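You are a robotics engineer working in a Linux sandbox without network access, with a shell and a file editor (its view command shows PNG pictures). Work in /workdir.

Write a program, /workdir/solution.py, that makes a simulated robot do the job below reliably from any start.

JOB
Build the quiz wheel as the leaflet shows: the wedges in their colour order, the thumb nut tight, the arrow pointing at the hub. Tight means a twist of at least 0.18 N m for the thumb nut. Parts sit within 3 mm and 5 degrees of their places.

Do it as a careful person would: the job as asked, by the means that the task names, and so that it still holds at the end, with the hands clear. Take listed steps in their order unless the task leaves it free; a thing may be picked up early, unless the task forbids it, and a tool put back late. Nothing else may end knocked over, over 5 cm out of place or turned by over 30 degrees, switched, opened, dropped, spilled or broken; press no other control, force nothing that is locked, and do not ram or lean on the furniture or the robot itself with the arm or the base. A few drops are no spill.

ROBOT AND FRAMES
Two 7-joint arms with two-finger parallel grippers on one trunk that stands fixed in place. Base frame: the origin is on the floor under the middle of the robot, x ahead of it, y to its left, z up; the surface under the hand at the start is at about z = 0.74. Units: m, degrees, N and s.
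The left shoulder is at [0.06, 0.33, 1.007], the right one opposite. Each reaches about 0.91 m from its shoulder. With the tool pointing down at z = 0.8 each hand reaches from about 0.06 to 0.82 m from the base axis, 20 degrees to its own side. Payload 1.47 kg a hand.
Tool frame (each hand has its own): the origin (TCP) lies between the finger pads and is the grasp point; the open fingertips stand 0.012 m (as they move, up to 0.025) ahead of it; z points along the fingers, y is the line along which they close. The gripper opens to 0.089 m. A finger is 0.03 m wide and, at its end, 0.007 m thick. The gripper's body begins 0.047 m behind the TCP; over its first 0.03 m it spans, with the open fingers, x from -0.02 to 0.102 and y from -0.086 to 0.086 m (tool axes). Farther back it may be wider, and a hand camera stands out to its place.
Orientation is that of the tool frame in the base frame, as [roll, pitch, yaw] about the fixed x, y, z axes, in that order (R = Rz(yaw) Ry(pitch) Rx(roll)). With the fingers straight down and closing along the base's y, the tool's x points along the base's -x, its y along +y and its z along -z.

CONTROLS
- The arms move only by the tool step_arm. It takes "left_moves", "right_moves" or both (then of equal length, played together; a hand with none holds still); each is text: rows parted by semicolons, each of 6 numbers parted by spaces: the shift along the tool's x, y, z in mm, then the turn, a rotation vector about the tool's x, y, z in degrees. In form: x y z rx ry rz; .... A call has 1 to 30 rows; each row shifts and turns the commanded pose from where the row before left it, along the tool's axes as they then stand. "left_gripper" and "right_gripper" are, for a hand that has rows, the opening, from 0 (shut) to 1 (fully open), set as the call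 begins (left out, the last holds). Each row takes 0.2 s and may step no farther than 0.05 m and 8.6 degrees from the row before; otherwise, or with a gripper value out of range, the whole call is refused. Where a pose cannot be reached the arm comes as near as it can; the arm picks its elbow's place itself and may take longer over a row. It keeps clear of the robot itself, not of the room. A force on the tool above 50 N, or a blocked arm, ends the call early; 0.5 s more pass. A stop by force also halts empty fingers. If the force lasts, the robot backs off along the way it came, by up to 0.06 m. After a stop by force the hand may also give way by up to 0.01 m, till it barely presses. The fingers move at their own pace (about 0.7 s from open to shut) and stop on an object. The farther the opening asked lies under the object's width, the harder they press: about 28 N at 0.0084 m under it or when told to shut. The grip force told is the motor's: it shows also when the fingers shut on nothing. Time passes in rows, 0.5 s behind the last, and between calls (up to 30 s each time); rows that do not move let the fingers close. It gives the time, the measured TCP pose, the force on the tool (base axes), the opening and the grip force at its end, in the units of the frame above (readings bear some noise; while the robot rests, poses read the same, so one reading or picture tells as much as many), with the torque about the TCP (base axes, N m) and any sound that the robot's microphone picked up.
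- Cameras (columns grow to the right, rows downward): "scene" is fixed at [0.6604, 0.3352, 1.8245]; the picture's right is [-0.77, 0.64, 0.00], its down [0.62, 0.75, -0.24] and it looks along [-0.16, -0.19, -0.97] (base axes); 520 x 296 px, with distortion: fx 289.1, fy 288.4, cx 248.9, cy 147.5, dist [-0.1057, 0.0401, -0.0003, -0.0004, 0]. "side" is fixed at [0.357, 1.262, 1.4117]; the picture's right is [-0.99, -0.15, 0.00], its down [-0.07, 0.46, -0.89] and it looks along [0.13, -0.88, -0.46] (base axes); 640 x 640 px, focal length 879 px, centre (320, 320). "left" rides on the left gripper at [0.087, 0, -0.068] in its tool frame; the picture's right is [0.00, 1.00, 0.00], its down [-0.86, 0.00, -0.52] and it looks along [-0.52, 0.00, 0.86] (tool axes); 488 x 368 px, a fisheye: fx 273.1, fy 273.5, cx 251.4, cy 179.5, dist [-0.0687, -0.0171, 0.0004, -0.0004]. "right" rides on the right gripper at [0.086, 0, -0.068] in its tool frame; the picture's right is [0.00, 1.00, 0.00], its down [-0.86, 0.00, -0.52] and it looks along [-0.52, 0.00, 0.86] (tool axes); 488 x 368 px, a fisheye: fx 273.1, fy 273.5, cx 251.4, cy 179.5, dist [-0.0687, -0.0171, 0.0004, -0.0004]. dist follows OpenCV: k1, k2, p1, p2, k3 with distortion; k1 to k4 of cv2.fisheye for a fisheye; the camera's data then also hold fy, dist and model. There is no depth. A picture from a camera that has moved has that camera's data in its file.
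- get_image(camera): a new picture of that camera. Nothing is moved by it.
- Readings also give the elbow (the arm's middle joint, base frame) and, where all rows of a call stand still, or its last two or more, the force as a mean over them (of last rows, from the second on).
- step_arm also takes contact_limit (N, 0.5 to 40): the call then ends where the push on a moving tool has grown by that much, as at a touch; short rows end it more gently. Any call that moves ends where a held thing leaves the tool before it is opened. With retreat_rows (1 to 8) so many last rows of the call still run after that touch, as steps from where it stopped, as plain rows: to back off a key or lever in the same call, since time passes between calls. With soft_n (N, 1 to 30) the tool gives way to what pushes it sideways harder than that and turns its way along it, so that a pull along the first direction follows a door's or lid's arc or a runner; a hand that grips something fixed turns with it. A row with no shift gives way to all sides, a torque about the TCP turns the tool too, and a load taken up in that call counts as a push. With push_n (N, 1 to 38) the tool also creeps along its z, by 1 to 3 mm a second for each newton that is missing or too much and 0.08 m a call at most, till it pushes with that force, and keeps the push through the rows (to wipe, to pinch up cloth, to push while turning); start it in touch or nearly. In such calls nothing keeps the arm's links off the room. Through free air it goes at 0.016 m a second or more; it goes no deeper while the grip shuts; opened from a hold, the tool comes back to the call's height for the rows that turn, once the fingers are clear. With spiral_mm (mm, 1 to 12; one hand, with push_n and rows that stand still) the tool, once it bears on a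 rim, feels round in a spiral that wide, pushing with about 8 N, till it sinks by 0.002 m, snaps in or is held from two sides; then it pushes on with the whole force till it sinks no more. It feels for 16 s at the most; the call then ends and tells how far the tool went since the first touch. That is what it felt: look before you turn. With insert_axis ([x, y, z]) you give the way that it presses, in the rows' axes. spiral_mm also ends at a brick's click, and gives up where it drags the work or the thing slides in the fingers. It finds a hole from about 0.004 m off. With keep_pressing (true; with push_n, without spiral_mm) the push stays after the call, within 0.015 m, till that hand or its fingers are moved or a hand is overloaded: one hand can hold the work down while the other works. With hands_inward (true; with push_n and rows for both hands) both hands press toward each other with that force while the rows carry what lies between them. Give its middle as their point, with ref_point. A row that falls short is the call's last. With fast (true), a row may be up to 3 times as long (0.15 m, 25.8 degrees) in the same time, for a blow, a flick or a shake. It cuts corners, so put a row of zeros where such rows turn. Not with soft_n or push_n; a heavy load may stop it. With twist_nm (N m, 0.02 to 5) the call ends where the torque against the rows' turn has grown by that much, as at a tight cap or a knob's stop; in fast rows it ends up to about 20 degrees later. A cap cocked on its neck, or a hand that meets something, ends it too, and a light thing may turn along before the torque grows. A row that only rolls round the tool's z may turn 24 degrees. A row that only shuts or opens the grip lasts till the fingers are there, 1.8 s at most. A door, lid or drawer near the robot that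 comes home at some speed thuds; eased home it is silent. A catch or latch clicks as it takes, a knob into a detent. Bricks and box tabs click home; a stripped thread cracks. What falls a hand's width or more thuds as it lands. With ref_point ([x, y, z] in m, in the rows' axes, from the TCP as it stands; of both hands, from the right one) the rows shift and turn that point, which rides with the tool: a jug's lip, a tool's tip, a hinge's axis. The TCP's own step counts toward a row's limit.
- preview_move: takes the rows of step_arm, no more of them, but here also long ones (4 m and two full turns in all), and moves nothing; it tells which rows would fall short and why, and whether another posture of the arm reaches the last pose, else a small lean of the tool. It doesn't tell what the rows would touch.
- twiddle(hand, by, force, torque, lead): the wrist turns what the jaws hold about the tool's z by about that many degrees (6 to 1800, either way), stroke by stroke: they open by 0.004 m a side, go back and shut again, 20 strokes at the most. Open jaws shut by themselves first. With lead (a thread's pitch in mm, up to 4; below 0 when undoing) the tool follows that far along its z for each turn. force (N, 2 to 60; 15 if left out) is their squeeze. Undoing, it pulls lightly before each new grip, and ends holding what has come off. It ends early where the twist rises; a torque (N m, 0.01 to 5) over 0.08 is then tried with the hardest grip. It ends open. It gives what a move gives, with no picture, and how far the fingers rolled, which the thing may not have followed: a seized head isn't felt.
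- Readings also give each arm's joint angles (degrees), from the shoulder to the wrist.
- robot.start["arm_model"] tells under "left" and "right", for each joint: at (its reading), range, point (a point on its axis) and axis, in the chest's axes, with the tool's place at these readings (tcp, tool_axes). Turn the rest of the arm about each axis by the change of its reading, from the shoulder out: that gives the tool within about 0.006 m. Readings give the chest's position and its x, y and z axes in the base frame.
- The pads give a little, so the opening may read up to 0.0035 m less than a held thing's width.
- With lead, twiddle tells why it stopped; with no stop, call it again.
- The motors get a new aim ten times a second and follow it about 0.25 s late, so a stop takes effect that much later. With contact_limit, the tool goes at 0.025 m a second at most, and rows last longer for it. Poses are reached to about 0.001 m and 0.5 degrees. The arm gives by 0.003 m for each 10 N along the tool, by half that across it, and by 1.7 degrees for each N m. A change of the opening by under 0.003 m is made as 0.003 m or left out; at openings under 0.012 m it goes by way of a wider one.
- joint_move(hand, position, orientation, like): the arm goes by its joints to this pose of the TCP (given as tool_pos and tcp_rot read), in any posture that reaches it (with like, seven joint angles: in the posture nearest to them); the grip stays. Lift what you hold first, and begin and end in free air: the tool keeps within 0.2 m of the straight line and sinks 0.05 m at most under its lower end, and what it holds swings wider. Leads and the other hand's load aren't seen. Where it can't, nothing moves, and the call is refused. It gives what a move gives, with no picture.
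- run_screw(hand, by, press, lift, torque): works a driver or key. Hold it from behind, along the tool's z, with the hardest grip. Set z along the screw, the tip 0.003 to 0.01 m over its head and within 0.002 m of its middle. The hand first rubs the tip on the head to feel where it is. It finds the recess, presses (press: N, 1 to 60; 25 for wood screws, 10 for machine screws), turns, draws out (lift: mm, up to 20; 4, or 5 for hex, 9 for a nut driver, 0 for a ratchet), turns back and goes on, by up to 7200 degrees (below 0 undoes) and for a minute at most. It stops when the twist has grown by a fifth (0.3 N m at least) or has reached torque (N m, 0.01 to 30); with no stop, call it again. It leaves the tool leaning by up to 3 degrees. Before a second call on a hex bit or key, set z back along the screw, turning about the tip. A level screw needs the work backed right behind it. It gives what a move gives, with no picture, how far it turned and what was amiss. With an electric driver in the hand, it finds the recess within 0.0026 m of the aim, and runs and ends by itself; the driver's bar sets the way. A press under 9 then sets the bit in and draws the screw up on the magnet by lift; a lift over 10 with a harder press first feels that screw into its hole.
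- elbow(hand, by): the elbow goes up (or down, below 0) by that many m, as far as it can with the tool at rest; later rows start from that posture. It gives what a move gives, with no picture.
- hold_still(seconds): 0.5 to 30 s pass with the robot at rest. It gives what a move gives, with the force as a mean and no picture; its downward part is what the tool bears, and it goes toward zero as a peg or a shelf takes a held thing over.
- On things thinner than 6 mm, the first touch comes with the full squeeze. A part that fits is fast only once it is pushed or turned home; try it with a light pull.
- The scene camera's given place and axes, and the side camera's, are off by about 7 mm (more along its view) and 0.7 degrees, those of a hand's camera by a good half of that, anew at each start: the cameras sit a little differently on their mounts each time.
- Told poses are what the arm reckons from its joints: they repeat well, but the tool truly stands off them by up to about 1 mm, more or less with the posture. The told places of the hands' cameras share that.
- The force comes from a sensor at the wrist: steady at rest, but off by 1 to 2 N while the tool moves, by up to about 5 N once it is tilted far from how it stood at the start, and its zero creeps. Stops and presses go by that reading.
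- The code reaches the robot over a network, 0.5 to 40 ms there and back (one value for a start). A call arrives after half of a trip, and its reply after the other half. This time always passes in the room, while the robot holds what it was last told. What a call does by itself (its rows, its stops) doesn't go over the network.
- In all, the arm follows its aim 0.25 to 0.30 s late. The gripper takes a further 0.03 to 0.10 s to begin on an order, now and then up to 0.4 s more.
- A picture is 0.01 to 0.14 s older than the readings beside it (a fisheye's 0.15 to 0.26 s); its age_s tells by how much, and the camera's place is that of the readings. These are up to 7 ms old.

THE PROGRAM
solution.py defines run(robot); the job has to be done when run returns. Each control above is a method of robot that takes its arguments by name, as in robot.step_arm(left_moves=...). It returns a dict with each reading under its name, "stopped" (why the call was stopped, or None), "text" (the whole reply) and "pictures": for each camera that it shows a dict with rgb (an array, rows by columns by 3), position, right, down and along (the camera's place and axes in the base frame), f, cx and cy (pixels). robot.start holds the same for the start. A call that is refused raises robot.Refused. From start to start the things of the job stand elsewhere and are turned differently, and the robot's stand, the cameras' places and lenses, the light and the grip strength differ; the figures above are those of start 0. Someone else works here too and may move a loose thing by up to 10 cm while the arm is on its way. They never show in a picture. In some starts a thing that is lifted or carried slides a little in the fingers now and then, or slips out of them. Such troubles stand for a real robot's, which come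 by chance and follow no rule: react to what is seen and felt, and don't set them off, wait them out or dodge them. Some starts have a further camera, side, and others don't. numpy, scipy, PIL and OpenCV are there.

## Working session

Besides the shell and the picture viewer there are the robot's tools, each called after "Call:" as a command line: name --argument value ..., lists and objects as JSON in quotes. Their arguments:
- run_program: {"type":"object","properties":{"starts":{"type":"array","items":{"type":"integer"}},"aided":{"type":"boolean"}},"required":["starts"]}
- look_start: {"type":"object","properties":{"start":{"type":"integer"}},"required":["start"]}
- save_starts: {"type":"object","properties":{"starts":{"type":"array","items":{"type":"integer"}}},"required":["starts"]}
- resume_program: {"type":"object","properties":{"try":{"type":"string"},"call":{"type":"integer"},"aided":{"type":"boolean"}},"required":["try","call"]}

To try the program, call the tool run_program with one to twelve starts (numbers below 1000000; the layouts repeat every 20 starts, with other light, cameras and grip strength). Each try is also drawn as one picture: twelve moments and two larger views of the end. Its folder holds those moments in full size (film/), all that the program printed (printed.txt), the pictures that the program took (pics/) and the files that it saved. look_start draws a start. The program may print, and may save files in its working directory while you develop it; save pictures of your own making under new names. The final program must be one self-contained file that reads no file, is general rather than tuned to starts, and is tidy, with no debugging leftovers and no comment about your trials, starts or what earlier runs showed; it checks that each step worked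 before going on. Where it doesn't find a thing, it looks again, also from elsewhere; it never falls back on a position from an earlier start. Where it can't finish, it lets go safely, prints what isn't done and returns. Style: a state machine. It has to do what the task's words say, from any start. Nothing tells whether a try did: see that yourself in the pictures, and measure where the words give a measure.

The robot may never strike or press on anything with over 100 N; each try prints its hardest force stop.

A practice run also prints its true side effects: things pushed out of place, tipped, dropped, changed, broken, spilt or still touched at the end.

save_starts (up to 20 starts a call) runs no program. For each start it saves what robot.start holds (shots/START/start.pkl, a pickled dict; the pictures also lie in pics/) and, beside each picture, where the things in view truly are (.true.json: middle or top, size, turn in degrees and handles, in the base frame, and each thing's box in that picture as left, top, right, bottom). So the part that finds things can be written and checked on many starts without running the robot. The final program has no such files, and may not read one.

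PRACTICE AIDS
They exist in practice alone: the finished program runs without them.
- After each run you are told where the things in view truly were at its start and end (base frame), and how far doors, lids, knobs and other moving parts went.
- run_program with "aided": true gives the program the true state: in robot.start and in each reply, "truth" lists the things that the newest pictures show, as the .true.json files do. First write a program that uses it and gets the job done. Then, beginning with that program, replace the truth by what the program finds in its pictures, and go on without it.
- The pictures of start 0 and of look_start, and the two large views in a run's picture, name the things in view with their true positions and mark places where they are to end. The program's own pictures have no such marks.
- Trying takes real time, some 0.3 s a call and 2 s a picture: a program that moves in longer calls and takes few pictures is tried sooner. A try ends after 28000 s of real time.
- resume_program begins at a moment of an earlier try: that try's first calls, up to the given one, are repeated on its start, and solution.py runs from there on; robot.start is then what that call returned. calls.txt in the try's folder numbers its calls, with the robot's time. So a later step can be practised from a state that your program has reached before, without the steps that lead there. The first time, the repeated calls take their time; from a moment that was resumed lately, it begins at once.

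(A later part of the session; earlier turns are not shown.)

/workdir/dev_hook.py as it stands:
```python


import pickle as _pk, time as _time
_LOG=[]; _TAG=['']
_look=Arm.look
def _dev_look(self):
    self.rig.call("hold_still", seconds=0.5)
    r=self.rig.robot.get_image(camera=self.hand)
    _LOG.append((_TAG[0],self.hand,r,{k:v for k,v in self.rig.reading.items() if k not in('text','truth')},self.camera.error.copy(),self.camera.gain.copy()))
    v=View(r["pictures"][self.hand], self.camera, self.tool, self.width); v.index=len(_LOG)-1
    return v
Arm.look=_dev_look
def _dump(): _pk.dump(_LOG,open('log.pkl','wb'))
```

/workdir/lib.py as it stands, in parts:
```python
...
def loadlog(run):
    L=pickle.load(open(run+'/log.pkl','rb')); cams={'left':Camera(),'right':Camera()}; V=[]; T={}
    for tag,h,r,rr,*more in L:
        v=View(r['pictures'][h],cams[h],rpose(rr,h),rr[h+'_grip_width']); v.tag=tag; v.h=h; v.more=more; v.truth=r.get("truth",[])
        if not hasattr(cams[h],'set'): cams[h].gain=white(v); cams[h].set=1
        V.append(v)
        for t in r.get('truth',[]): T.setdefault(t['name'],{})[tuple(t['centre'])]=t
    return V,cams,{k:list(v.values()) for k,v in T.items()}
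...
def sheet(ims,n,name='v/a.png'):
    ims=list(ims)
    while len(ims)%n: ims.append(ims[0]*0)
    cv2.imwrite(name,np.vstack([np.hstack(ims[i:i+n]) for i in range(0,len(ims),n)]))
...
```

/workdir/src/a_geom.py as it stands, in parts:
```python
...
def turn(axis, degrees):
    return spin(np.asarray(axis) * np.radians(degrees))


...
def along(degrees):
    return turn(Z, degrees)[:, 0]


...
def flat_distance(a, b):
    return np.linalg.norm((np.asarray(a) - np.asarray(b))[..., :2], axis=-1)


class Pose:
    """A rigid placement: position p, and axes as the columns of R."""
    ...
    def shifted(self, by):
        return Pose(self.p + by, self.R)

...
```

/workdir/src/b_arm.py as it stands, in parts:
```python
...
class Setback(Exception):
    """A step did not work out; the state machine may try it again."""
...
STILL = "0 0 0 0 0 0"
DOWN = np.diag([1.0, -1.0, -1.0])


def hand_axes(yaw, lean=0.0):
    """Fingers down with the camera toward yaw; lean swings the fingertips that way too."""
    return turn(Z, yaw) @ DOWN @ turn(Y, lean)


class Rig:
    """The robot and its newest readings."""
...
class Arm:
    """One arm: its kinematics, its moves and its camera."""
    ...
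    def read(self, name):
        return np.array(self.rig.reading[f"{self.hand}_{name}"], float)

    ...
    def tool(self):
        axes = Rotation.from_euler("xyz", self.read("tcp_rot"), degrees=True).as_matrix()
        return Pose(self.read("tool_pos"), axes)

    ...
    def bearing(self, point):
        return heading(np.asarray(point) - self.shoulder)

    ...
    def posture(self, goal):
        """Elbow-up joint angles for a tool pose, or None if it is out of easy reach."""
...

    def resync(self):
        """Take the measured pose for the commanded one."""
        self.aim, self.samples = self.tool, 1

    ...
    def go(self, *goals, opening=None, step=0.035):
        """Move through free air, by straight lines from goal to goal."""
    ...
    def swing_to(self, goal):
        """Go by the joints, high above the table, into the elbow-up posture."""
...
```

View /workdir/start0/pics/000_scene.png

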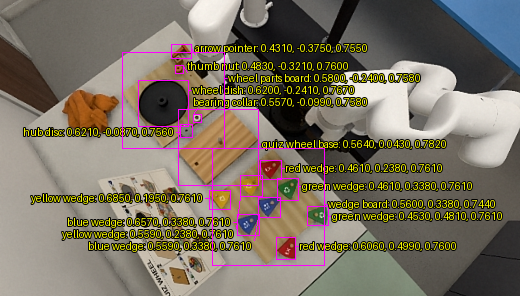

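View /workdir/start0/pics/000_right.png

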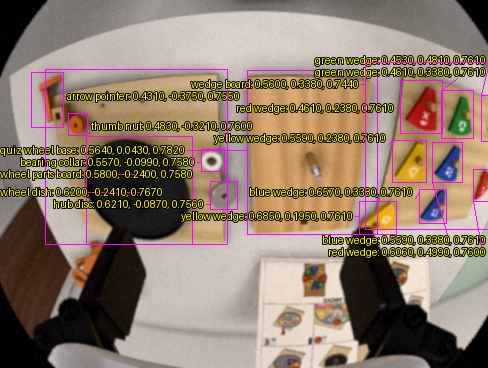

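View /workdir/start0/pics/000_side.png

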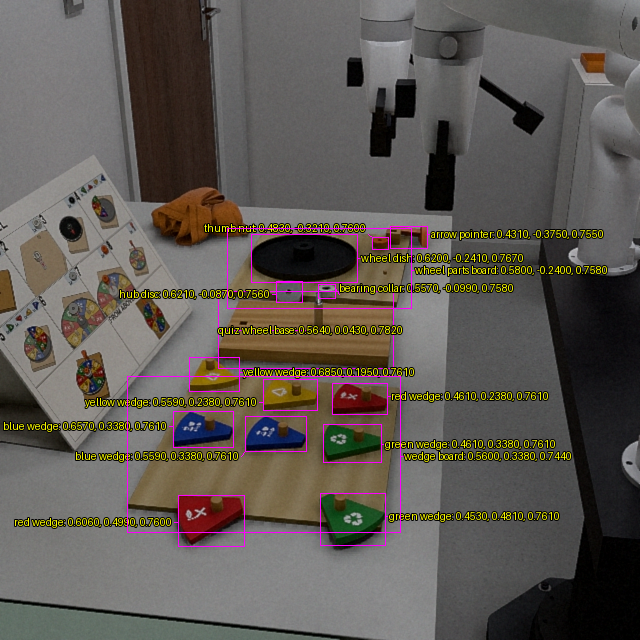

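```bash
cd /workdir && cat t2.py t1.py && python3 t2.py && cat shots/0/pics/*scene*.true.json | head -80; ls shots/0 shots/0/pics
```

```text
import json,glob
from collections import defaultdict
T=defaultdict(list)
for s in range(20):
    seen={}
    for f in glob.glob(f'shots/{s}/pics/*.true.json'):
        for t in json.load(open(f))['things']:
            seen[(t['name'],tuple(t['centre']))]=t
    for k,t in seen.items():
        T[t['name']].append((s,t))
for n in T:
    print(n, T[n][0][1]['size'], set(k for s,t in T[n] for k in t))
    if 'wedge' in n and 'board' not in n:
        for s,t in T[n]:
            if t['tilt'] or t['foot_top_z'][0]!=0.748: print('  ',s,t['centre'],t['yaw'],t['tilt'],t['foot_top_z'])
    else:
        for s,t in T[n]: print('  ',s,t['centre'],t['yaw'],t['tilt'],t['foot_top_z'])
exec(open('lib.py').read())
import time
for s in range(20):
    d=pickle.load(open(f'shots/{s}/start.pkl','rb')); h='right'
    v=View(d['pictures'][h],Camera(),rpose(d,h),0.0887); balance_colours(v)
    t=time.time(); p=find_base(v,0.74)
    T=[t for t in json.load(open(f'shots/{s}/pics/000_scene.true.json'))['things']+json.load(open(f'shots/{s}/pics/000_side.true.json'))['things'] if 'base' in t['name']][0]
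    print(s, p and ((p([.015,0,.02])-T['centre'])*1000, round(wrap(p.yaw-T['yaw']-90),1)), round(time.time()-t,1))
class R: start=d
a=Arm(Rig(R),'right'); l=Arm(Rig(R),'left')
for arm,p,yaw in ((a,[.4,-.1,.9],100),(a,[.24,-.33,.78],0),(a,[.24,-.31,.76],90),(a,[.7,.07,.82],0),(l,[.7,.07,.82],0),(l,[.5,0,.82],90)):
    t=time.time(); print(arm.posture(Pose(p,hand_axes(yaw))),arm.roll(Pose(p,hand_axes(yaw))),time.time()-t)
quiz wheel base [0.17, 0.26, 0.084] {'yaw', 'foot_top_z', 'tilt', 'name', 'centre', 'box', 'size'}
   0 [0.564, 0.043, 0.782] -88.0 0 [0.74, 0.823]
   1 [0.458, 0.106, 0.782] -90.0 0 [0.74, 0.823]
   2 [0.529, -0.085, 0.782] -94.0 0 [0.74, 0.823]
   3 [0.516, -0.058, 0.782] -91.0 0 [0.74, 0.823]
   4 [0.57, -0.005, 0.782] -87.0 0 [0.74, 0.823]
   5 [0.477, -0.014, 0.782] -95.0 0 [0.74, 0.823]
   6 [0.503, -0.003, 0.782] -93.0 0 [0.74, 0.823]
   7 [0.539, 0.005, 0.782] -87.0 0 [0.74, 0.823]
   8 [0.587, 0.067, 0.782] -87.0 0 [0.74, 0.823]
   9 [0.497, -0.066, 0.782] -93.0 0 [0.74, 0.823]
   10 [0.435, 0.031, 0.782] -90.0 0 [0.74, 0.823]
   11 [0.571, -0.001, 0.782] -85.0 0 [0.74, 0.823]
   12 [0.376, -0.06, 0.782] -85.0 0 [0.74, 0.823]
   13 [0.415, 0.048, 0.782] -90.0 0 [0.74, 0.823]
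   14 [0.51, 0.048, 0.782] -88.0 0 [0.74, 0.823]
   15 [0.562, 0.001, 0.782] -92.0 0 [0.74, 0.823]
   16 [0.379, 0.08, 0.782] -94.0 0 [0.74, 0.823]
   17 [0.545, 0.048, 0.782] 99.0 0 [0.74, 0.823]
   18 [0.436, 0.04, 0.782] -90.0 0 [0.74, 0.823]
   19 [0.415, -0.052, 0.782] -90.0 0 [0.74, 0.823]
bearing collar [0.03, 0.03, 0.012] {'yaw', 'foot_top_z', 'tilt', 'name', 'centre', 'box', 'size'}
   0 [0.557, -0.099, 0.758] -115.0 0 [0.752, 0.764]
   1 [0.454, -0.03, 0.754] 118.0 45 [0.737, 0.772]
   2 [0.538, -0.241, 0.758] 85.0 0 [0.752, 0.764]
   3 [0.509, -0.185, 0.754] -99.0 45 [0.739, 0.77]
   4 [0.531, -0.151, 0.758] -130.0 0 [0.752, 0.764]
   5 [0.304, -0.186, 0.754] 162.0 43 [0.737, 0.771]
   6 [0.4, -0.132, 0.753] 66.0 38 [0.737, 0.77]
   7 [0.398, -0.155, 0.754] -87.0 45 [0.739, 0.77]
   8 [0.569, -0.096, 0.758] 134.0 0 [0.752, 0.764]
   9 [0.418, -0.213, 0.758] 128.0 0 [0.752, 0.764]
   10 [0.321, -0.109, 0.758] -87.0 0 [0.752, 0.764]
   11 [0.458, -0.143, 0.754] 130.0 42 [0.737, 0.77]
   12 [0.271, -0.217, 0.758] -139.0 0 [0.752, 0.764]
   13 [0.304, -0.109, 0.758] -116.0 0 [0.752, 0.764]
   14 [0.558, -0.086, 0.758] -170.0 0 [0.752, 0.764]
   15 [0.403, -0.175, 0.754] 156.0 43 [0.737, 0.771]
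   16 [0.423, -0.058, 0.758] 83.0 0 [0.752, 0.764]
   17 [0.528, -0.1, 0.758] -24.0 0 [0.752, 0.764]
   18 [0.492, -0.083, 0.754] -145.0 43 [0.735, 0.773]
   19 [0.26, -0.235, 0.758] -119.0 0 [0.752, 0.764]
wheel dish [0.2, 0.2, 0.03] {'yaw', 'foot_top_z', 'tilt', 'name', 'centre', 'box', 'size'}
   0 [0.62, -0.241, 0.767] 89.0 0 [0.752, 0.782]
   1 [0.488, -0.186, 0.767] 95.0 0 [0.752, 0.782]
   2 [0.543, -0.38, 0.767] 94.0 0 [0.752, 0.782]
   3 [0.595, -0.348, 0.767] 87.0 0 [0.752, 0.782]
   4 [0.65, -0.292, 0.767] 90.0 0 [0.752, 0.782]
   5 [0.503, -0.284, 0.767] 92.0 0 [0.752, 0.782]
   6 [0.55, -0.292, 0.767] 90.0 0 [0.752, 0.782]
   7 [0.599, -0.281, 0.767] 92.0 0 [0.752, 0.782]
   8 [0.65, -0.242, 0.767] 90.0 0 [0.752, 0.782]
   9 [0.548, -0.349, 0.767] 92.0 0 [0.752, 0.782]
   10 [0.45, -0.251, 0.767] 88.0 0 [0.752, 0.782]
   11 [0.65, -0.292, 0.767] 90.0 0 [0.752, 0.782]
   12 [0.453, -0.345, 0.767] 87.0 0 [0.752, 0.782]
   13 [0.459, -0.245, 0.767] 88.0 0 [0.752, 0.782]
   14 [0.541, -0.222, 0.767] 95.0 0 [0.752, 0.782]
   15 [0.6, -0.292, 0.767] 90.0 0 [0.752, 0.782]
   16 [0.45, -0.192, 0.767] 90.0 0 [0.752, 0.782]
   17 [0.607, -0.232, 0.767] 93.0 0 [0.752, 0.782]
   18 [0.45, -0.242, 0.767] 90.0 0 [0.752, 0.782]
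   19 [0.44, -0.317, 0.767] 95.0 0 [0.752, 0.782]
blue wedge [0.072, 0.074, 0.026] {'yaw', 'foot_top_z', 'tilt', 'name', 'centre', 'box', 'size'}
yellow wedge [0.072, 0.074, 0.026] {'yaw', 'foot_top_z', 'tilt', 'name', 'centre', 'box', 'size'}
red wedge [0.072, 0.074, 0.026] {'yaw', 'foot_top_z', 'tilt', 'name', 'centre', 'box', 'size'}
   0 [0.606, 0.499, 0.76] -64.0 9 [0.739, 0.78]
   1 [0.506, 0.574, 0.757] 142.0 11 [0.735, 0.779]
   3 [0.555, 0.41, 0.758] -149.0 8 [0.738, 0.778]
   4 [0.599, 0.463, 0.758] 173.0 8 [0.739, 0.777]
   8 [0.456, 0.221, 0.76] 168.0 11 [0.739, 0.781]
   10 [0.438, 0.554, 0.753] -96.0 0 [0.74, 0.766]
   11 [0.659, 0.451, 0.759] -32.0 9 [0.739, 0.78]
   12 [0.434, 0.439, 0.753] 177.0 0 [0.74, 0.766]
   13 [0.458, 0.496, 0.759] -92.0 11 [0.74, 0.779]
   14 [0.553, 0.495, 0.76] -11.0 12 [0.739, 0.782]
   16 [0.416, 0.591, 0.753] 18.0 0 [0.74, 0.766]
green wedge [0.072, 0.074, 0.026] {'yaw', 'foot_top_z', 'tilt', 'name', 'centre', 'box', 'size'}
   1 [0.314, 0.564, 0.753] -62.0 0 [0.74, 0.766]
   2 [0.4, 0.359, 0.753] -63.0 0 [0.74, 0.766]
   5 [0.321, 0.446, 0.76] -60.0 9 [0.739, 0.781]
   7 [0.473, 0.479, 0.753] -165.0 0 [0.74, 0.766]
   8 [0.487, 0.532, 0.753] 164.0 0 [0.74, 0.766]
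   11 [0.52, 0.463, 0.758] -16.0 8 [0.739, 0.777]
   16 [0.268, 0.563, 0.758] 2.0 8 [0.74, 0.776]
   18 [0.338, 0.495, 0.76] -44.0 10 [0.739, 0.782]
   19 [0.316, 0.392, 0.761] 80.0 12 [0.739, 0.782]
hub disc [0.046, 0.046, 0.009] {'yaw', 'foot_top_z', 'tilt', 'name', 'centre', 'box', 'size'}
   0 [0.621, -0.087, 0.756] -79.0 32 [0.737, 0.774]
   1 [0.347, -0.048, 0.756] 154.0 0 [0.752, 0.761]
   2 [0.383, -0.352, 0.756] 94.0 0 [0.752, 0.761]
   3 [0.589, -0.205, 0.756] 70.0 0 [0.752, 0.761]
   4 [0.457, -0.248, 0.755] 40.0 31 [0.735, 0.776]
   5 [0.344, -0.248, 0.756] 92.0 0 [0.752, 0.761]
   6 [0.392, -0.252, 0.756] 90.0 0 [0.752, 0.761]
   7 [0.402, -0.233, 0.755] 131.0 29 [0.735, 0.774]
   8 [0.492, -0.202, 0.756] 90.0 0 [0.752, 0.761]
   9 [0.391, -0.282, 0.756] 155.0 0 [0.752, 0.761]
   10 [0.43, -0.096, 0.756] 5.0 33 [0.738, 0.774]
   11 [0.492, -0.252, 0.756] 90.0 0 [0.752, 0.761]
   12 [0.298, -0.297, 0.756] 87.0 0 [0.752, 0.761]
   13 [0.303, -0.199, 0.756] 88.0 0 [0.752, 0.761]
   14 [0.38, -0.196, 0.756] 95.0 0 [0.752, 0.761]
   15 [0.442, -0.252, 0.756] 90.0 0 [0.752, 0.761]
   16 [0.253, -0.142, 0.754] 77.0 26 [0.737, 0.77]
   17 [0.447, -0.2, 0.756] 93.0 0 [0.752, 0.761]
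   18 [0.292, -0.202, 0.756] 90.0 0 [0.752, 0.761]
   19 [0.279, -0.291, 0.756] 95.0 0 [0.752, 0.761]
arrow pointer [0.028, 0.05, 0.074] {'yaw', 'foot_top_z', 'tilt', 'name', 'centre', 'box', 'size'}
   0 [0.431, -0.375, 0.755] -56.0 99 [0.727, 0.782]
   1 [0.312, -0.348, 0.753] -42.0 96 [0.727, 0.778]
   2 [0.406, -0.231, 0.749] 94.0 59 [0.708, 0.789]
   3 [0.432, -0.436, 0.791] 177.0 2 [0.753, 0.828]
   4 [0.475, -0.431, 0.766] 125.0 29 [0.722, 0.811]
   5 [0.282, -0.382, 0.746] -124.0 83 [0.719, 0.772]
   6 [0.36, -0.453, 0.754] 69.0 97 [0.727, 0.78]
   7 [0.444, -0.384, 0.791] -178.0 2 [0.753, 0.828]
   8 [0.491, -0.081, 0.753] -58.0 72 [0.72, 0.785]
   9 [0.392, -0.45, 0.791] -178.0 2 [0.753, 0.828]
   10 [0.246, -0.307, 0.753] 9.0 72 [0.72, 0.785]
   11 [0.492, -0.389, 0.791] -180.0 2 [0.753, 0.828]
   12 [0.253, -0.458, 0.753] -88.0 96 [0.727, 0.779]
   13 [0.429, -0.091, 0.753] 175.0 96 [0.727, 0.779]
   14 [0.393, -0.333, 0.791] -175.0 2 [0.753, 0.828]
   15 [0.526, -0.146, 0.752] -149.0 90 [0.728, 0.776]
   16 [0.308, -0.335, 0.753] 158.0 72 [0.72, 0.785]
   17 [0.415, -0.319, 0.754] -32.0 97 [0.727, 0.78]
   18 [0.304, -0.41, 0.751] 170.0 82 [0.732, 0.769]
   19 [0.265, -0.474, 0.751] 137.0 82 [0.732, 0.769]
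thumb nut [0.032, 0.032, 0.016] {'yaw', 'foot_top_z', 'tilt', 'name', 'centre', 'box', 'size'}
   0 [0.483, -0.321, 0.76] -40.0 0 [0.752, 0.768]
   1 [0.34, -0.196, 0.76] -110.0 0 [0.752, 0.768]
   2 [0.388, -0.422, 0.76] 94.0 0 [0.752, 0.768]
   3 [0.457, -0.354, 0.76] -58.0 0 [0.752, 0.768]
   4 [0.479, -0.321, 0.761] 11.0 6 [0.751, 0.771]
   5 [0.317, -0.323, 0.76] 90.0 0 [0.752, 0.768]
   6 [0.392, -0.322, 0.76] 90.0 0 [0.752, 0.768]
   7 [0.416, -0.303, 0.76] -73.0 0 [0.752, 0.768]
   8 [0.492, -0.272, 0.76] 90.0 0 [0.752, 0.768]
   9 [0.369, -0.384, 0.76] 178.0 0 [0.752, 0.768]
   10 [0.311, -0.221, 0.76] 102.0 0 [0.752, 0.768]
   11 [0.492, -0.322, 0.76] 90.0 0 [0.752, 0.768]
   12 [0.316, -0.396, 0.76] 167.0 0 [0.752, 0.768]
   13 [0.317, -0.26, 0.76] 141.0 3 [0.751, 0.769]
   14 [0.36, -0.276, 0.76] -145.0 0 [0.752, 0.768]
   15 [0.442, -0.322, 0.76] 90.0 0 [0.752, 0.768]
   16 [0.292, -0.222, 0.76] 90.0 0 [0.752, 0.768]
   17 [0.474, -0.265, 0.76] -97.0 0 [0.752, 0.768]
   18 [0.27, -0.322, 0.76] 179.0 0 [0.752, 0.768]
   19 [0.285, -0.36, 0.76] 95.0 0 [0.752, 0.768]
wheel parts board [0.304, 0.3, 0.036] {'yaw', 'foot_top_z', 'tilt', 'name', 'centre', 'box', 'size'}
   0 [0.58, -0.24, 0.758] -91.0 0 [0.74, 0.776]
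   1 [0.448, -0.19, 0.758] -85.0 0 [0.74, 0.776]
   2 [0.503, -0.383, 0.758] -86.0 0 [0.74, 0.776]
   3 [0.555, -0.345, 0.758] -93.0 0 [0.74, 0.776]
   4 [0.61, -0.292, 0.758] -90.0 0 [0.74, 0.776]
   5 [0.463, -0.285, 0.758] -88.0 0 [0.74, 0.776]
   6 [0.51, -0.292, 0.758] -90.0 0 [0.74, 0.776]
   7 [0.559, -0.283, 0.758] -88.0 0 [0.74, 0.776]
   8 [0.61, -0.242, 0.758] -90.0 0 [0.74, 0.776]
   9 [0.508, -0.35, 0.758] -88.0 0 [0.74, 0.776]
   12 [0.413, -0.343, 0.758] -93.0 0 [0.74, 0.776]
   13 [0.419, -0.244, 0.758] -92.0 0 [0.74, 0.776]
   14 [0.501, -0.225, 0.758] -85.0 0 [0.74, 0.776]
   15 [0.56, -0.292, 0.758] -90.0 0 [0.74, 0.776]
   17 [0.567, -0.234, 0.758] -87.0 0 [0.74, 0.776]
   19 [0.4, -0.32, 0.758] -85.0 0 [0.74, 0.776]
wedge board [0.304, 0.3, 0.008] {'yaw', 'foot_top_z', 'tilt', 'name', 'centre', 'box', 'size'}
   0 [0.56, 0.338, 0.744] -90.0 0 [0.74, 0.748]
   1 [0.46, 0.388, 0.744] -90.0 0 [0.74, 0.748]
   2 [0.509, 0.18, 0.744] -91.0 0 [0.74, 0.748]
   3 [0.56, 0.237, 0.744] -85.0 0 [0.74, 0.748]
   4 [0.616, 0.289, 0.744] -91.0 0 [0.74, 0.748]
   5 [0.448, 0.285, 0.744] -91.0 0 [0.74, 0.748]
   6 [0.503, 0.285, 0.744] -94.0 0 [0.74, 0.748]
   7 [0.555, 0.277, 0.744] -95.0 0 [0.74, 0.748]
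   8 [0.61, 0.338, 0.744] -90.0 0 [0.74, 0.748]
   9 [0.525, 0.237, 0.744] -92.0 0 [0.74, 0.748]
   10 [0.414, 0.33, 0.744] -89.0 0 [0.74, 0.748]
   11 [0.61, 0.288, 0.744] -90.0 0 [0.74, 0.748]
   12 [0.41, 0.238, 0.744] -90.0 0 [0.74, 0.748]
   13 [0.396, 0.337, 0.744] -93.0 0 [0.74, 0.748]
   14 [0.528, 0.337, 0.744] -88.0 0 [0.74, 0.748]
   15 [0.56, 0.288, 0.744] -90.0 0 [0.74, 0.748]
   16 [0.41, 0.388, 0.744] -90.0 0 [0.74, 0.748]
   17 [0.56, 0.338, 0.744] -90.0 0 [0.74, 0.748]
   18 [0.41, 0.338, 0.744] -90.0 0 [0.74, 0.748]
   19 [0.41, 0.238, 0.744] -90.0 0 [0.74, 0.748]
quiz wheel leaflet [0.42, 0.193, 0.265] {'yaw', 'foot_top_z', 'tilt', 'name', 'centre', 'box', 'size'}
   10 [0.753, 0.03, 0.873] -88.0 0 [0.74, 1.005]
   16 [0.731, 0.105, 0.873] -90.0 0 [0.74, 1.005]
   18 [0.723, 0.114, 0.873] -82.0 0 [0.74, 1.005]
{"time_s": 0.0, "things": [{"name": "quiz wheel base", "centre": [0.564, 0.043, 0.782], "size": [0.17, 0.26, 0.084], "yaw": -88.0, "tilt": 0, "foot_top_z": [0.74, 0.823], "box": [178, 109, 258, 185]}, {"name": "bearing collar", "centre": [0.557, -0.099, 0.758], "size": [0.03, 0.03, 0.012], "yaw": -115.0, "tilt": 0, "foot_top_z": [0.752, 0.764], "box": [193, 114, 201, 122]}, {"name": "wheel dish", "centre": [0.62, -0.241, 0.767], "size": [0.2, 0.2, 0.03], "yaw": 89.0, "tilt": 0, "foot_top_z": [0.752, 0.782], "box": [138, 80, 188, 126]}, {"name": "blue wedge", "centre": [0.657, 0.338, 0.761], "size": [0.072, 0.074, 0.026], "yaw": -92.0, "tilt": 0, "foot_top_z": [0.748, 0.774], "box": [237, 214, 259, 235]}, {"name": "yellow wedge", "centre": [0.685, 0.195, 0.761], "size": [0.072, 0.074, 0.026], "yaw": 22.0, "tilt": 0, "foot_top_z": [0.748, 0.774], "box": [209, 190, 230, 209]}, {"name": "red wedge", "centre": [0.461, 0.238, 0.761], "size": [0.072, 0.074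, 0.026], "yaw": -98.0, "tilt": 0, "foot_top_z": [0.748, 0.774], "box": [260, 160, 281, 179]}, {"name": "green wedge", "centre": [0.461, 0.338, 0.761], "size": [0.072, 0.074, 0.026], "yaw": -84.0, "tilt": 0, "foot_top_z": [0.748, 0.774], "box": [277, 178, 298, 200]}, {"name": "blue wedge", "centre": [0.559, 0.338, 0.761], "size": [0.072, 0.074, 0.026], "yaw": -99.0, "tilt": 0, "foot_top_z": [0.748, 0.774], "box": [258, 197, 280, 217]}, {"name": "yellow wedge", "centre": [0.559, 0.238, 0.761], "size": [0.072, 0.074, 0.026], "yaw": -93.0, "tilt": 0, "foot_top_z": [0.748, 0.774], "box": [240, 175, 262, 196]}, {"name": "red wedge", "centre": [0.606, 0.499, 0.76], "size": [0.072, 0.074, 0.026], "yaw": -64.0, "tilt": 9, "foot_top_z": [0.739, 0.78], "box": [276, 237, 295, 259]}, {"name": "green wedge", "centre": [0.453, 0.481, 0.761], "size": [0.072, 0.074, 0.026], "yaw": 46.0, "tilt": 0, "foot_top_z": [0.748, 0.774], "box": [307, 206, 328, 225]}, {"name": "hub disc", "centre": [0.621, -0.087, 0.756], "size": [0.046, 0.046, 0.009], "yaw": -79.0, "tilt": 32, "foot_top_z": [0.737, 0.774], "box": [180, 124, 192, 137]}, {"name": "arrow pointer", "centre": [0.431, -0.375, 0.755], "size": [0.028, 0.05, 0.074], "yaw": -56.0, "tilt": 99, "foot_top_z": [0.727, 0.782], "box": [171, 44, 191, 58]}, {"name": "thumb nut", "centre": [0.483, -0.321, 0.76], "size": [0.032, 0.032, 0.016], "yaw": -40.0, "tilt": 0, "foot_top_z": [0.752, 0.768], "box": [175, 65, 183, 73]}, {"name": "wheel parts board", "centre": [0.58, -0.24, 0.758], "size": [0.304, 0.3, 0.036], "yaw": -91.0, "tilt": 0, "foot_top_z": [0.74, 0.776], "box": [122, 52, 224, 148]}, {"name": "wedge board", "centre": [0.56, 0.338, 0.744], "size": [0.304, 0.3, 0.008], "yaw": -90.0, "tilt": 0, "foot_top_z": [0.74, 0.748], "box": [212, 148,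 324, 265]}]}shots/0:
pics
start.pkl

shots/0/pics:
000_left.json
000_left.png
000_left.true.json
000_right.json
000_right.png
000_right.true.json
000_scene.json
000_scene.png
000_scene.true.json
000_side.json
000_side.png
000_side.true.json
```

```bash
cd /workdir && cat > build.sh <<'E'
#!/bin/sh
# build.sh [extra dev files]
cat src/[a-z]_*.py "$@" > solution.py && python3 -m py_compile solution.py && wc -l solution.py
E
chmod +x build.sh
python3 - <<'E'
s=open('src/b_arm.py').read()
s=s.replace('''    def resync(self):''','''    def vantage(self, spot, distance, roll=0.0, lean=0.0):
        """A pose within reach from which the camera sees the spot from about that distance."""
        axes = hand_axes(self.bearing(spot) + roll, lean)
        pose = Pose(spot - axes @ (CAMERA_PLACE + distance * LINE_OF_SIGHT), axes)
        outward = along(self.bearing(spot)) * np.sign(0.45 - flat_distance(spot, self.shoulder))
        for shift in np.arange(0, 0.3, 0.02):
            if self.posture(pose.shifted(shift * outward)) is not None:
                return pose.shifted(shift * outward)
        raise Setback(f"the {self.hand} hand cannot look at {np.round(spot, 2)}")

    def resync(self):''')
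s=s.replace('''DOWN = np.diag([1.0, -1.0, -1.0])
''','''DOWN = np.diag([1.0, -1.0, -1.0])
CAMERA_PLACE = np.array([0.087, 0.0, -0.068])
LINE_OF_SIGHT = turn(Y, -24) @ Z        # clear of the fingers, near the picture's middle
''')
open('src/b_arm.py','w').write(s)
E
cat > dev_collect.py <<'E'


def run(robot):
    rig=Rig(robot); L=Arm(rig,'left'); R=Arm(rig,'right')
    T={}
    def note(r):
        for t in r.get('truth',[]): T.setdefault(t['name'],{})[tuple(t['centre'])]=t
    note(robot.start)
    park=lambda a:Pose([0.33,0.42*a.side,1.02],hand_axes(a.bearing([0.33,0.42*a.side,1.02])))
    def look(a,tag,pose):
        _TAG[0]=tag
        try:
            a.go(pose,step=0.045)
        except Setback as e:
            print('FAIL',tag,e,pose.p,a.tool.p,a.read('joint angles'))
        v=a.look(); note(_LOG[-1][2]); print(tag,a.hand,a.tool.p,a.read('joint angles'),rig.reading['time_s']); return v
    try:
        L.swing_to(park(L)); R.swing_to(park(R))
        for a in (R,L):
            look(a,'mid',a.vantage(np.array([0.48,0,0.74]),0.38,0,23))
            b=np.array(list(T['quiz wheel base'])[0]); b[2]=0.762
            for roll,lean in ((0,0),(-110,0),(-60,40),(110,-5)):
                look(a,'cal',a.vantage(b,0.26,roll*a.side*-1,lean))
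            for dx,y in ((0,.28),(-.12,.42)):
                look(a,'over',a.vantage(np.array([b[0]+dx,b[1]+y*a.side,0.74]),0.36,0,23))
            if a is R: things=[(n,list(T[n].values())[0]) for n in ('wheel dish','bearing collar','hub disc','thumb nut','arrow pointer') if n in T]
            else: things=sorted([(n,t) for n in T if n.endswith('wedge') for t in T[n].values()],key=lambda x:-x[1]['tilt']-x[1]['centre'][0])[:2]
            sg=1
            for n,t in things:
                c=np.array(t['centre']); c[2]=0.755
                for roll in (-45*sg,45*sg):
                    look(a,n,a.vantage(c,0.26 if 'dish' in n else 0.2,roll,0))
                sg=-sg
            a.go(a.aim.shifted(Z*0.05),park(a),step=0.045)
    finally:
        _dump()
E
./build.sh dev_hook.py dev_collect.py
```

```text
815 solution.py
```

Call:
run_program --starts '[0,12]' --aided true

```text
start 0: the program ran to its end; ended at 126 s after 88 calls; force stops 0; side effects: none; picture: runs/007_start0/film.png
truly, at the start (base frame, m): quiz wheel base middle [0.564, 0.043, 0.782], turned -88.0 degrees; bearing collar middle [0.557, -0.099, 0.758], turned -115.0 degrees; wheel dish middle [0.62, -0.241, 0.767], turned 89.0 degrees; blue wedge middle [0.657, 0.338, 0.761], turned -92.0 degrees; yellow wedge middle [0.685, 0.195, 0.761], turned 22.0 degrees; red wedge middle [0.461, 0.238, 0.761], turned -98.0 degrees; green wedge middle [0.461, 0.338, 0.761], turned -84.0 degrees; blue wedge middle [0.559, 0.338, 0.761], turned -99.0 degrees; yellow wedge middle [0.559, 0.238, 0.761], turned -93.0 degrees; red wedge middle [0.606, 0.499, 0.76], turned -64.0 degrees; green wedge middle [0.453, 0.481, 0.761], turned 46.0 degrees; hub disc middle [0.621,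 -0.087, 0.756], turned -79.0 degrees; arrow pointer middle [0.431, -0.375, 0.755], turned -56.0 degrees; thumb nut middle [0.483, -0.321, 0.76], turned -40.0 degrees; wheel parts board middle [0.58, -0.24, 0.758], turned -91.0 degrees; wedge board middle [0.56, 0.338, 0.744], turned -90.0 degrees
truly, at the end (base frame, m): quiz wheel base middle [0.564, 0.043, 0.782], turned -88.0 degrees; bearing collar middle [0.557, -0.099, 0.758], turned -115.0 degrees; wheel dish middle [0.62, -0.241, 0.767], turned 89.0 degrees; blue wedge middle [0.657, 0.338, 0.761], turned -92.0 degrees; yellow wedge middle [0.685, 0.195, 0.761], turned 22.0 degrees; red wedge middle [0.461, 0.238, 0.761], turned -98.0 degrees; green wedge middle [0.461, 0.338, 0.761], turned -84.0 degrees; blue wedge middle [0.559, 0.338, 0.761], turned -99.0 degrees; yellow wedge middle [0.559, 0.238, 0.761], turned -93.0 degrees; red wedge middle [0.606, 0.499, 0.76], turned -64.0 degrees; green wedge middle [0.453, 0.481, 0.761], turned 46.0 degrees; hub disc middle [0.621, -0.087, 0.756], turned -79.0 degrees; arrow pointer middle [0.431, -0.375, 0.755], turned -56.0 degrees; thumb nut middle [0.483, -0.321, 0.76], turned -40.0 degrees; wedge board middle [0.56, 0.338, 0.744], turned -90.0 degrees; wheel parts board middle [0.58, -0.24, 0.758], turned -91.0 degrees
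mid right [ 0.4439 -0.029   1.0219] [  5.5 -16.   30.4 129.9  13.2  41.8  -9.7] 11.0
cal right [0.5797 0.0529 0.9302] [ 17.6  40.8  29.6  69.6 -19.6  74.6  10. ] 13.8
cal right [0.5702 0.024  0.9321] [ 25.9  32.   12.1  79.5  -6.8  69.3 112.1] 18.5
cal right [0.4783 0.0806 0.9038] [ 47.9  22.8  10.2 104.8 -53.1  58.7 111.9] 22.7
cal right [0.5367 0.0612 0.9291] [ 13.1  34.9  38.4  82.7 -27.7  70.1 -90.6] 29.8
over right [ 0.5181 -0.2457  1.0034] [-13.3 -18.6  22.4 136.5  12.   38.3  -9.2] 35.8
over right [ 0.3975 -0.3712  1.0028] [-18.5 -46.8  10.3 156.5  11.8  47.2  -9.3] 38.4
wheel dish right [ 0.6361 -0.2522  0.9252] [-16.5  26.1  29.7  92.8 -14.2  64.8  52.6] 41.8
wheel dish right [ 0.6317 -0.2264  0.9249] [-26.   30.4  45.6  92.7 -23.3  66.7 -29.2] 46.0
bearing collar right [ 0.5557 -0.1046  0.8702] [-20.3  29.6  51.3 106.6 -27.3  56.8 -27.1] 48.7
bearing collar right [ 0.5517 -0.0976  0.8698] [ -6.   23.8  35.  107.3 -16.5  53.9  56.5] 52.9
hub disc right [ 0.6162 -0.0853  0.8697] [ -0.2  35.6  30.9  89.  -20.2  60.9  57.5] 55.1
hub disc right [ 0.6193 -0.0931  0.8701] [-12.6  41.7  47.9  88.2 -33.2  65.  -25.9] 59.4
thumb nut right [ 0.4791 -0.3254  0.8701] [-58.   -3.3  58.4 136.2   3.9  45.4 -48.5] 62.6
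thumb nut right [ 0.4788 -0.317   0.8703] [-58.3  -3.1  59.9 136.    3.6  45.7  42.9] 66.8
arrow pointer right [ 0.428  -0.3706  0.87  ] [-59.9 -17.7  53.3 145.3  19.7  47.1  30.2] 69.1
arrow pointer right [ 0.4273 -0.3785  0.8698] [-45.7 -13.2  38.1 145.4  11.6  45.8 -54.6] 73.3
mid left [0.4431 0.0287 1.0246] [  7.1 -16.4  29.  130.4  12.9  41.1  -9.4] 80.0
cal left [0.5805 0.0345 0.9321] [  8.5  28.9  27.   87.1 -13.7  67.2   8.4] 82.7
cal left [0.5673 0.0624 0.9314] [ 18.4  21.9  11.2  94.7  -4.6  64.  111.2] 87.3
cal left [ 0.4827 -0.0043  0.9044] [ 39.4  15.5  13.6 114.9 -53.7  58.5 116. ] 91.5
cal left [0.539  0.0218 0.9296] [  5.6  23.1  34.2  97.7 -20.1  63.1 -93. ] 98.6
over left [0.5167 0.3241 1.0038] [-18.  -20.1  17.8 138.2  10.2  38.3  -7.5] 104.4
over left [0.3989 0.4473 1.0037] [-26.9 -41.5   7.  153.8   7.7  44.6  -5.7] 107.0
red wedge left [0.6002 0.502  0.8701] [-23.8  24.3   7.1 101.3  -3.7  54.8 -42.9] 110.8
red wedge left [0.6033 0.4938 0.8701] [-12.6  24.1  -4.8 101.6   2.5  54.3  43.7] 115.0
yellow wedge left [0.6802 0.1922 0.8692] [ 8.5 37.8  5.6 79.9 -3.8 62.6 47.7] 118.4
yellow wedge left [0.6818 0.2003 0.8695] [ -3.   39.4  20.8  79.8 -15.   63.6 -36.9] 122.6

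start 12: the program ran to its end; ended at 129 s after 88 calls; force stops 0; side effects: none; picture: runs/007_start12/film.png
truly, at the start (base frame, m): quiz wheel base middle [0.376, -0.06, 0.782], turned -85.0 degrees; bearing collar middle [0.271, -0.217, 0.758], turned -139.0 degrees; wheel dish middle [0.453, -0.345, 0.767], turned 87.0 degrees; blue wedge middle [0.507, 0.238, 0.761], turned -92.0 degrees; yellow wedge middle [0.511, 0.12, 0.761], turned -23.0 degrees; red wedge middle [0.31, 0.118, 0.761], turned -9.0 degrees; green wedge middle [0.311, 0.238, 0.761], turned -84.0 degrees; blue wedge middle [0.409, 0.238, 0.761], turned -99.0 degrees; yellow wedge middle [0.409, 0.138, 0.761], turned -93.0 degrees; red wedge middle [0.434, 0.439, 0.753], turned 177.0 degrees; green wedge middle [0.287, 0.366, 0.761], turned -109.0 degrees; hub disc middle [0.298, -0.297, 0.756], turned 87.0 degrees; arrow pointer middle [0.253, -0.458, 0.753], turned -88.0 degrees; thumb nut middle [0.316, -0.396, 0.76], turned 167.0 degrees; wedge board middle [0.41, 0.238, 0.744], turned -90.0 degrees; wheel parts board middle [0.413, -0.343, 0.758], turned -93.0 degrees
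truly, at the end (base frame, m): quiz wheel base middle [0.376, -0.06, 0.782], turned -85.0 degrees; bearing collar middle [0.271, -0.217, 0.758], turned -139.0 degrees; wheel dish middle [0.453, -0.345, 0.767], turned 87.0 degrees; blue wedge middle [0.507, 0.238, 0.761], turned -92.0 degrees; yellow wedge middle [0.511, 0.12, 0.761], turned -23.0 degrees; red wedge middle [0.31, 0.118, 0.761], turned -9.0 degrees; green wedge middle [0.311, 0.238, 0.761], turned -84.0 degrees; blue wedge middle [0.409, 0.238, 0.761], turned -99.0 degrees; yellow wedge middle [0.409, 0.138, 0.761], turned -93.0 degrees; red wedge middle [0.434, 0.439, 0.753], turned 177.0 degrees; green wedge middle [0.287, 0.366, 0.761], turned -109.0 degrees; hub disc middle [0.298, -0.297, 0.756], turned 87.0 degrees; arrow pointer middle [0.253, -0.458, 0.753], turned -88.0 degrees; thumb nut middle [0.316, -0.396, 0.76], turned 167.0 degrees; wheel parts board middle [0.413, -0.343, 0.758], turned -93.0 degrees; wedge board middle [0.41, 0.238, 0.744], turned -90.0 degrees
mid right [ 0.4452 -0.0298  1.0224] [  5.1 -15.9  30.6 129.8  13.3  42.   -9.8] 12.2
cal right [ 0.3903 -0.0476  0.931 ] [  4.7  -5.2  35.1 127.8   3.6  56.6  -2.5] 15.6
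cal right [ 0.3829 -0.0774  0.9312] [ -6.3 -12.3  42.5 132.8   9.9  56.7  99.8] 20.3
cal right [ 0.2874 -0.028   0.904 ] [  1.1 -32.6  69.5 148.3 -14.3  43.   97.9] 24.6
cal right [ 0.3475 -0.0437  0.9289] [  33.4  -10.6   13.2  135.    -2.7   54.1 -102.7] 31.7
over right [ 0.3285 -0.3383  1.0034] [-10.2 -66.8   6.6 164.3   9.   59.6  -7.6] 38.0
over right [ 0.218  -0.4503  1.0036] [-34.2 -88.9  -1.5 168.9  -2.7  77.    3.1] 41.2
wheel dish right [ 0.465  -0.3587  0.9244] [-33.6 -10.3  28.6 134.    5.8  55.4  38.7] 44.5
wheel dish right [ 0.4661 -0.3324  0.9245] [-21.9  -9.9  21.  134.3   4.1  54.9 -46.4] 48.8
bearing collar right [ 0.2692 -0.2224  0.87  ] [  2.6 -47.1  26.9 168.5  23.5  57.7 -64.6] 51.9
bearing collar right [ 0.2653 -0.2144  0.8696] [-13.5 -57.   45.5 166.7  40.4  66.7  13.6] 56.2
hub disc right [ 0.2936 -0.2936  0.8704] [-29.3 -53.3  40.8 167.   35.8  63.7  17.3] 58.6
hub disc right [ 0.2942 -0.301   0.8701] [-12.2 -45.4  21.2 168.8  18.3  56.1 -60.2] 62.9
thumb nut right [ 0.31   -0.3994  0.8701] [-30.2 -37.4  16.  165.4  12.4  51.4 -55.6] 65.4
thumb nut right [ 0.3131 -0.391   0.8701] [-47.  -42.5  35.9 164.1  28.3  56.   23.7] 69.7
arrow pointer right [ 0.2512 -0.4519  0.8701] [-56.9 -49.8  27.  169.6  23.8  59.6  27.3] 72.2
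arrow pointer right [ 0.2472 -0.4591  0.8697] [-40.  -46.1   6.2 170.7   5.4  55.3 -50.1] 76.5
mid left [0.4431 0.0289 1.0212] [  7.  -16.   29.2 130.4  12.5  41.2  -9.2] 82.5
cal left [ 0.3878 -0.074   0.9309] [ 14.2  14.6  40.  108.7 -10.6  60.5   7.7] 85.3
cal left [ 0.3859 -0.0436  0.9306] [ 22.2   8.   27.9 114.5  -4.3  58.8 111.1] 90.0
cal left [ 0.2824 -0.0747  0.9045] [ 37.5   3.8  40.1 130.3 -52.9  57.7 120.6] 94.3
cal left [ 0.3447 -0.0707  0.9293] [ 21.    6.8  36.7 117.  -10.5  56.9 -98. ] 101.3
over left [0.3322 0.2357 1.0032] [ -3.9 -63.3  18.  161.5  24.3  59.4 -20.3] 107.4
over left [0.2108 0.3535 1.0039] [ -18.9 -102.6    2.9  169.     6.6   90.9   -8.8] 110.3
yellow wedge left [0.5094 0.1258 0.8692] [ -8.3  13.8  34.2 119.6 -10.1  49.5 -38.1] 114.8
yellow wedge left [0.5057 0.1176 0.8694] [  3.4  12.5  23.  119.6  -6.4  49.3  49.8] 119.1
blue wedge left [0.5028 0.2347 0.87  ] [ -4.3   4.5  16.6 128.9  -1.9  46.8  46.7] 121.5
blue wedge left [0.5042 0.242  0.8701] [ -7.8   4.5  19.3 129.1  -2.3  46.6 -43.7] 125.8
```

```bash
cd /workdir && cat > t3.py <<'E'
exec(open('lib.py').read())
import sys
V,cams,T=loadlog(sys.argv[1])
idx=[int(a) for a in sys.argv[2].split(',')]
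sheet([V[i].raw[:,:,::-1].astype(np.uint8) for i in idx],3)
print([(i,v.tag) for i,v in enumerate(V)])
E
python3 t3.py runs/007_start12 0,1,2,3,4,5,6,7,9,15,22,23
```

```text
[(0, 'mid'), (1, 'cal'), (2, 'cal'), (3, 'cal'), (4, 'cal'), (5, 'over'), (6, 'over'), (7, 'wheel dish'), (8, 'wheel dish'), (9, 'bearing collar'), (10, 'bearing collar'), (11, 'hub disc'), (12, 'hub disc'), (13, 'thumb nut'), (14, 'thumb nut'), (15, 'arrow pointer'), (16, 'arrow pointer'), (17, 'mid'), (18, 'cal'), (19, 'cal'), (20, 'cal'), (21, 'cal'), (22, 'over'), (23, 'over'), (24, 'yellow wedge'), (25, 'yellow wedge'), (26, 'blue wedge'), (27, 'blue wedge')]
```

View /workdir/v/a.png

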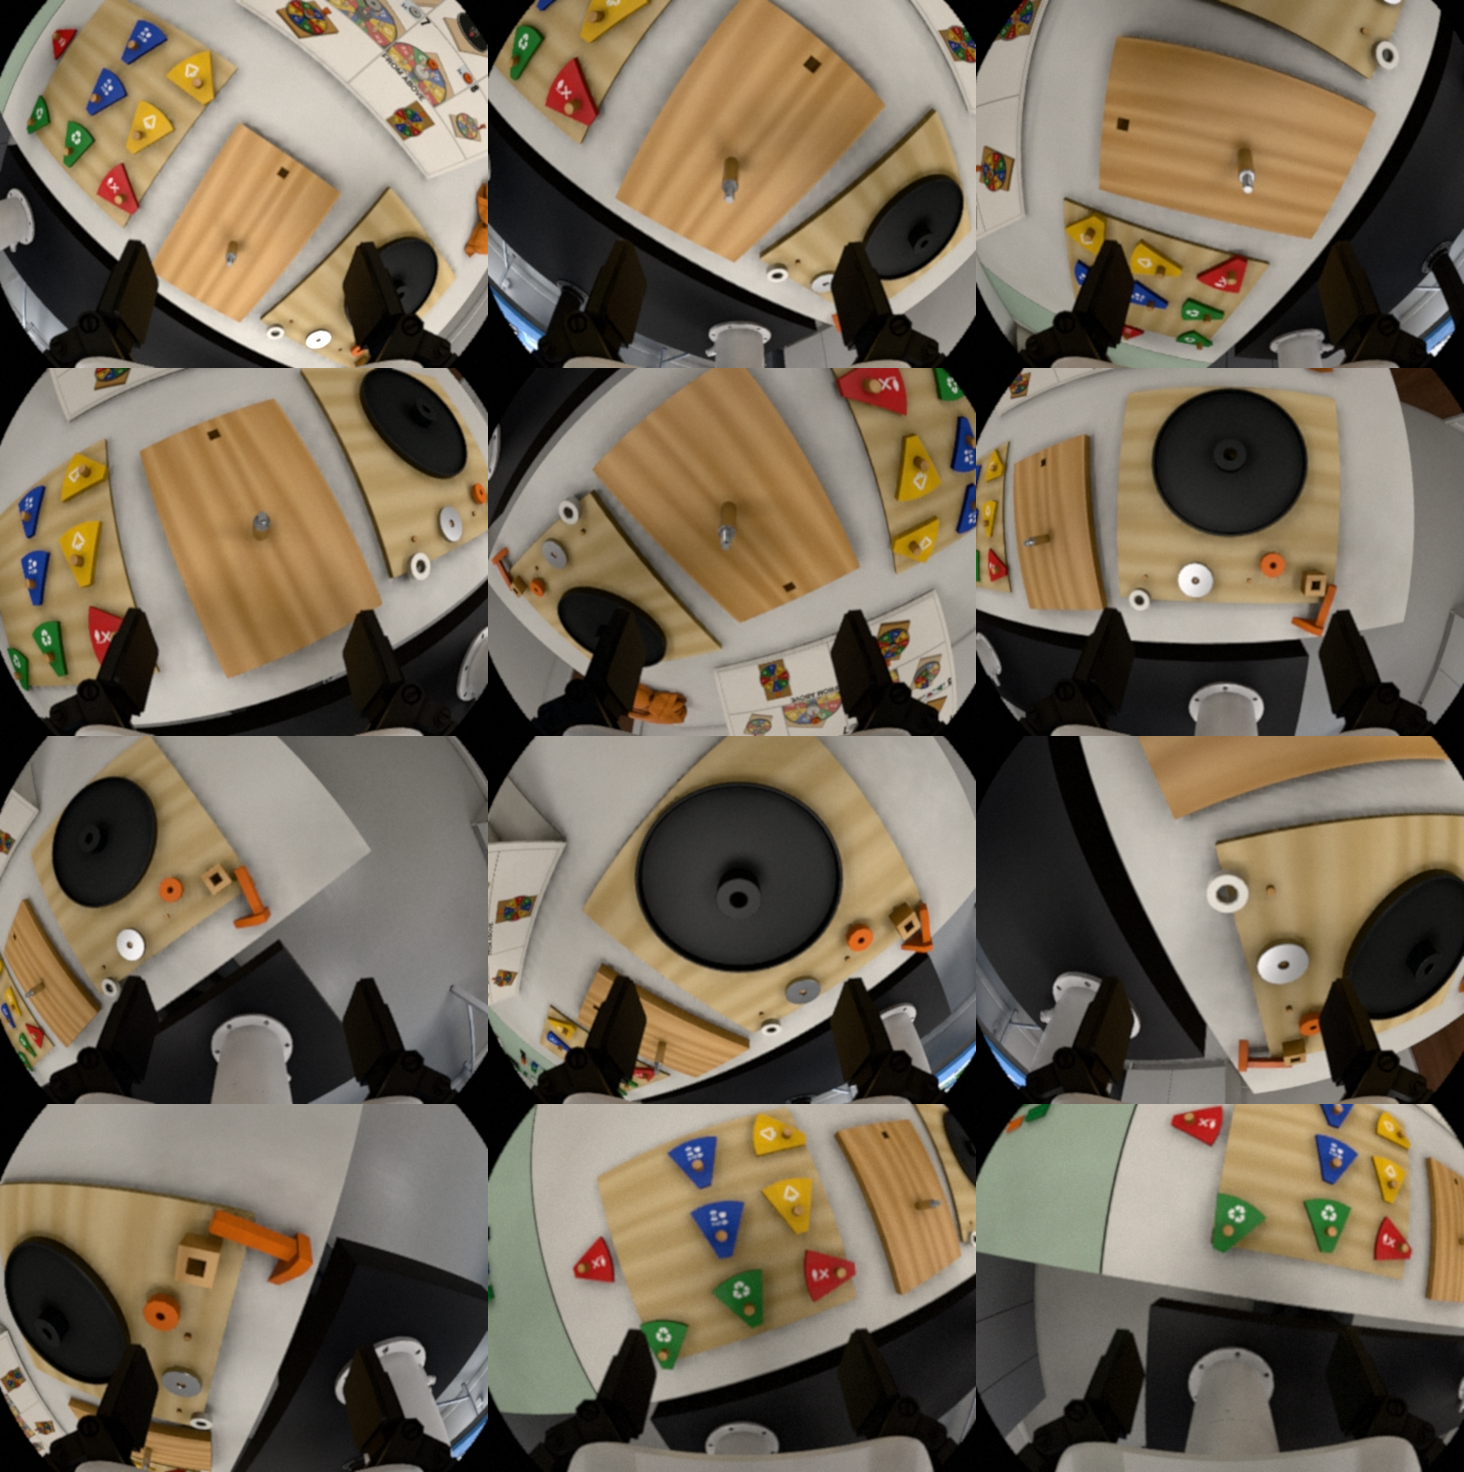

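```bash
cd /workdir && sed -i 's/((0,.28),(-.12,.42))/((0,.28),(0,.44))/; s/; print(tag,a.hand,a.tool.p.*; return v/; return v/' dev_collect.py && ./build.sh dev_hook.py dev_collect.py
```

```text
815 solution.py
```

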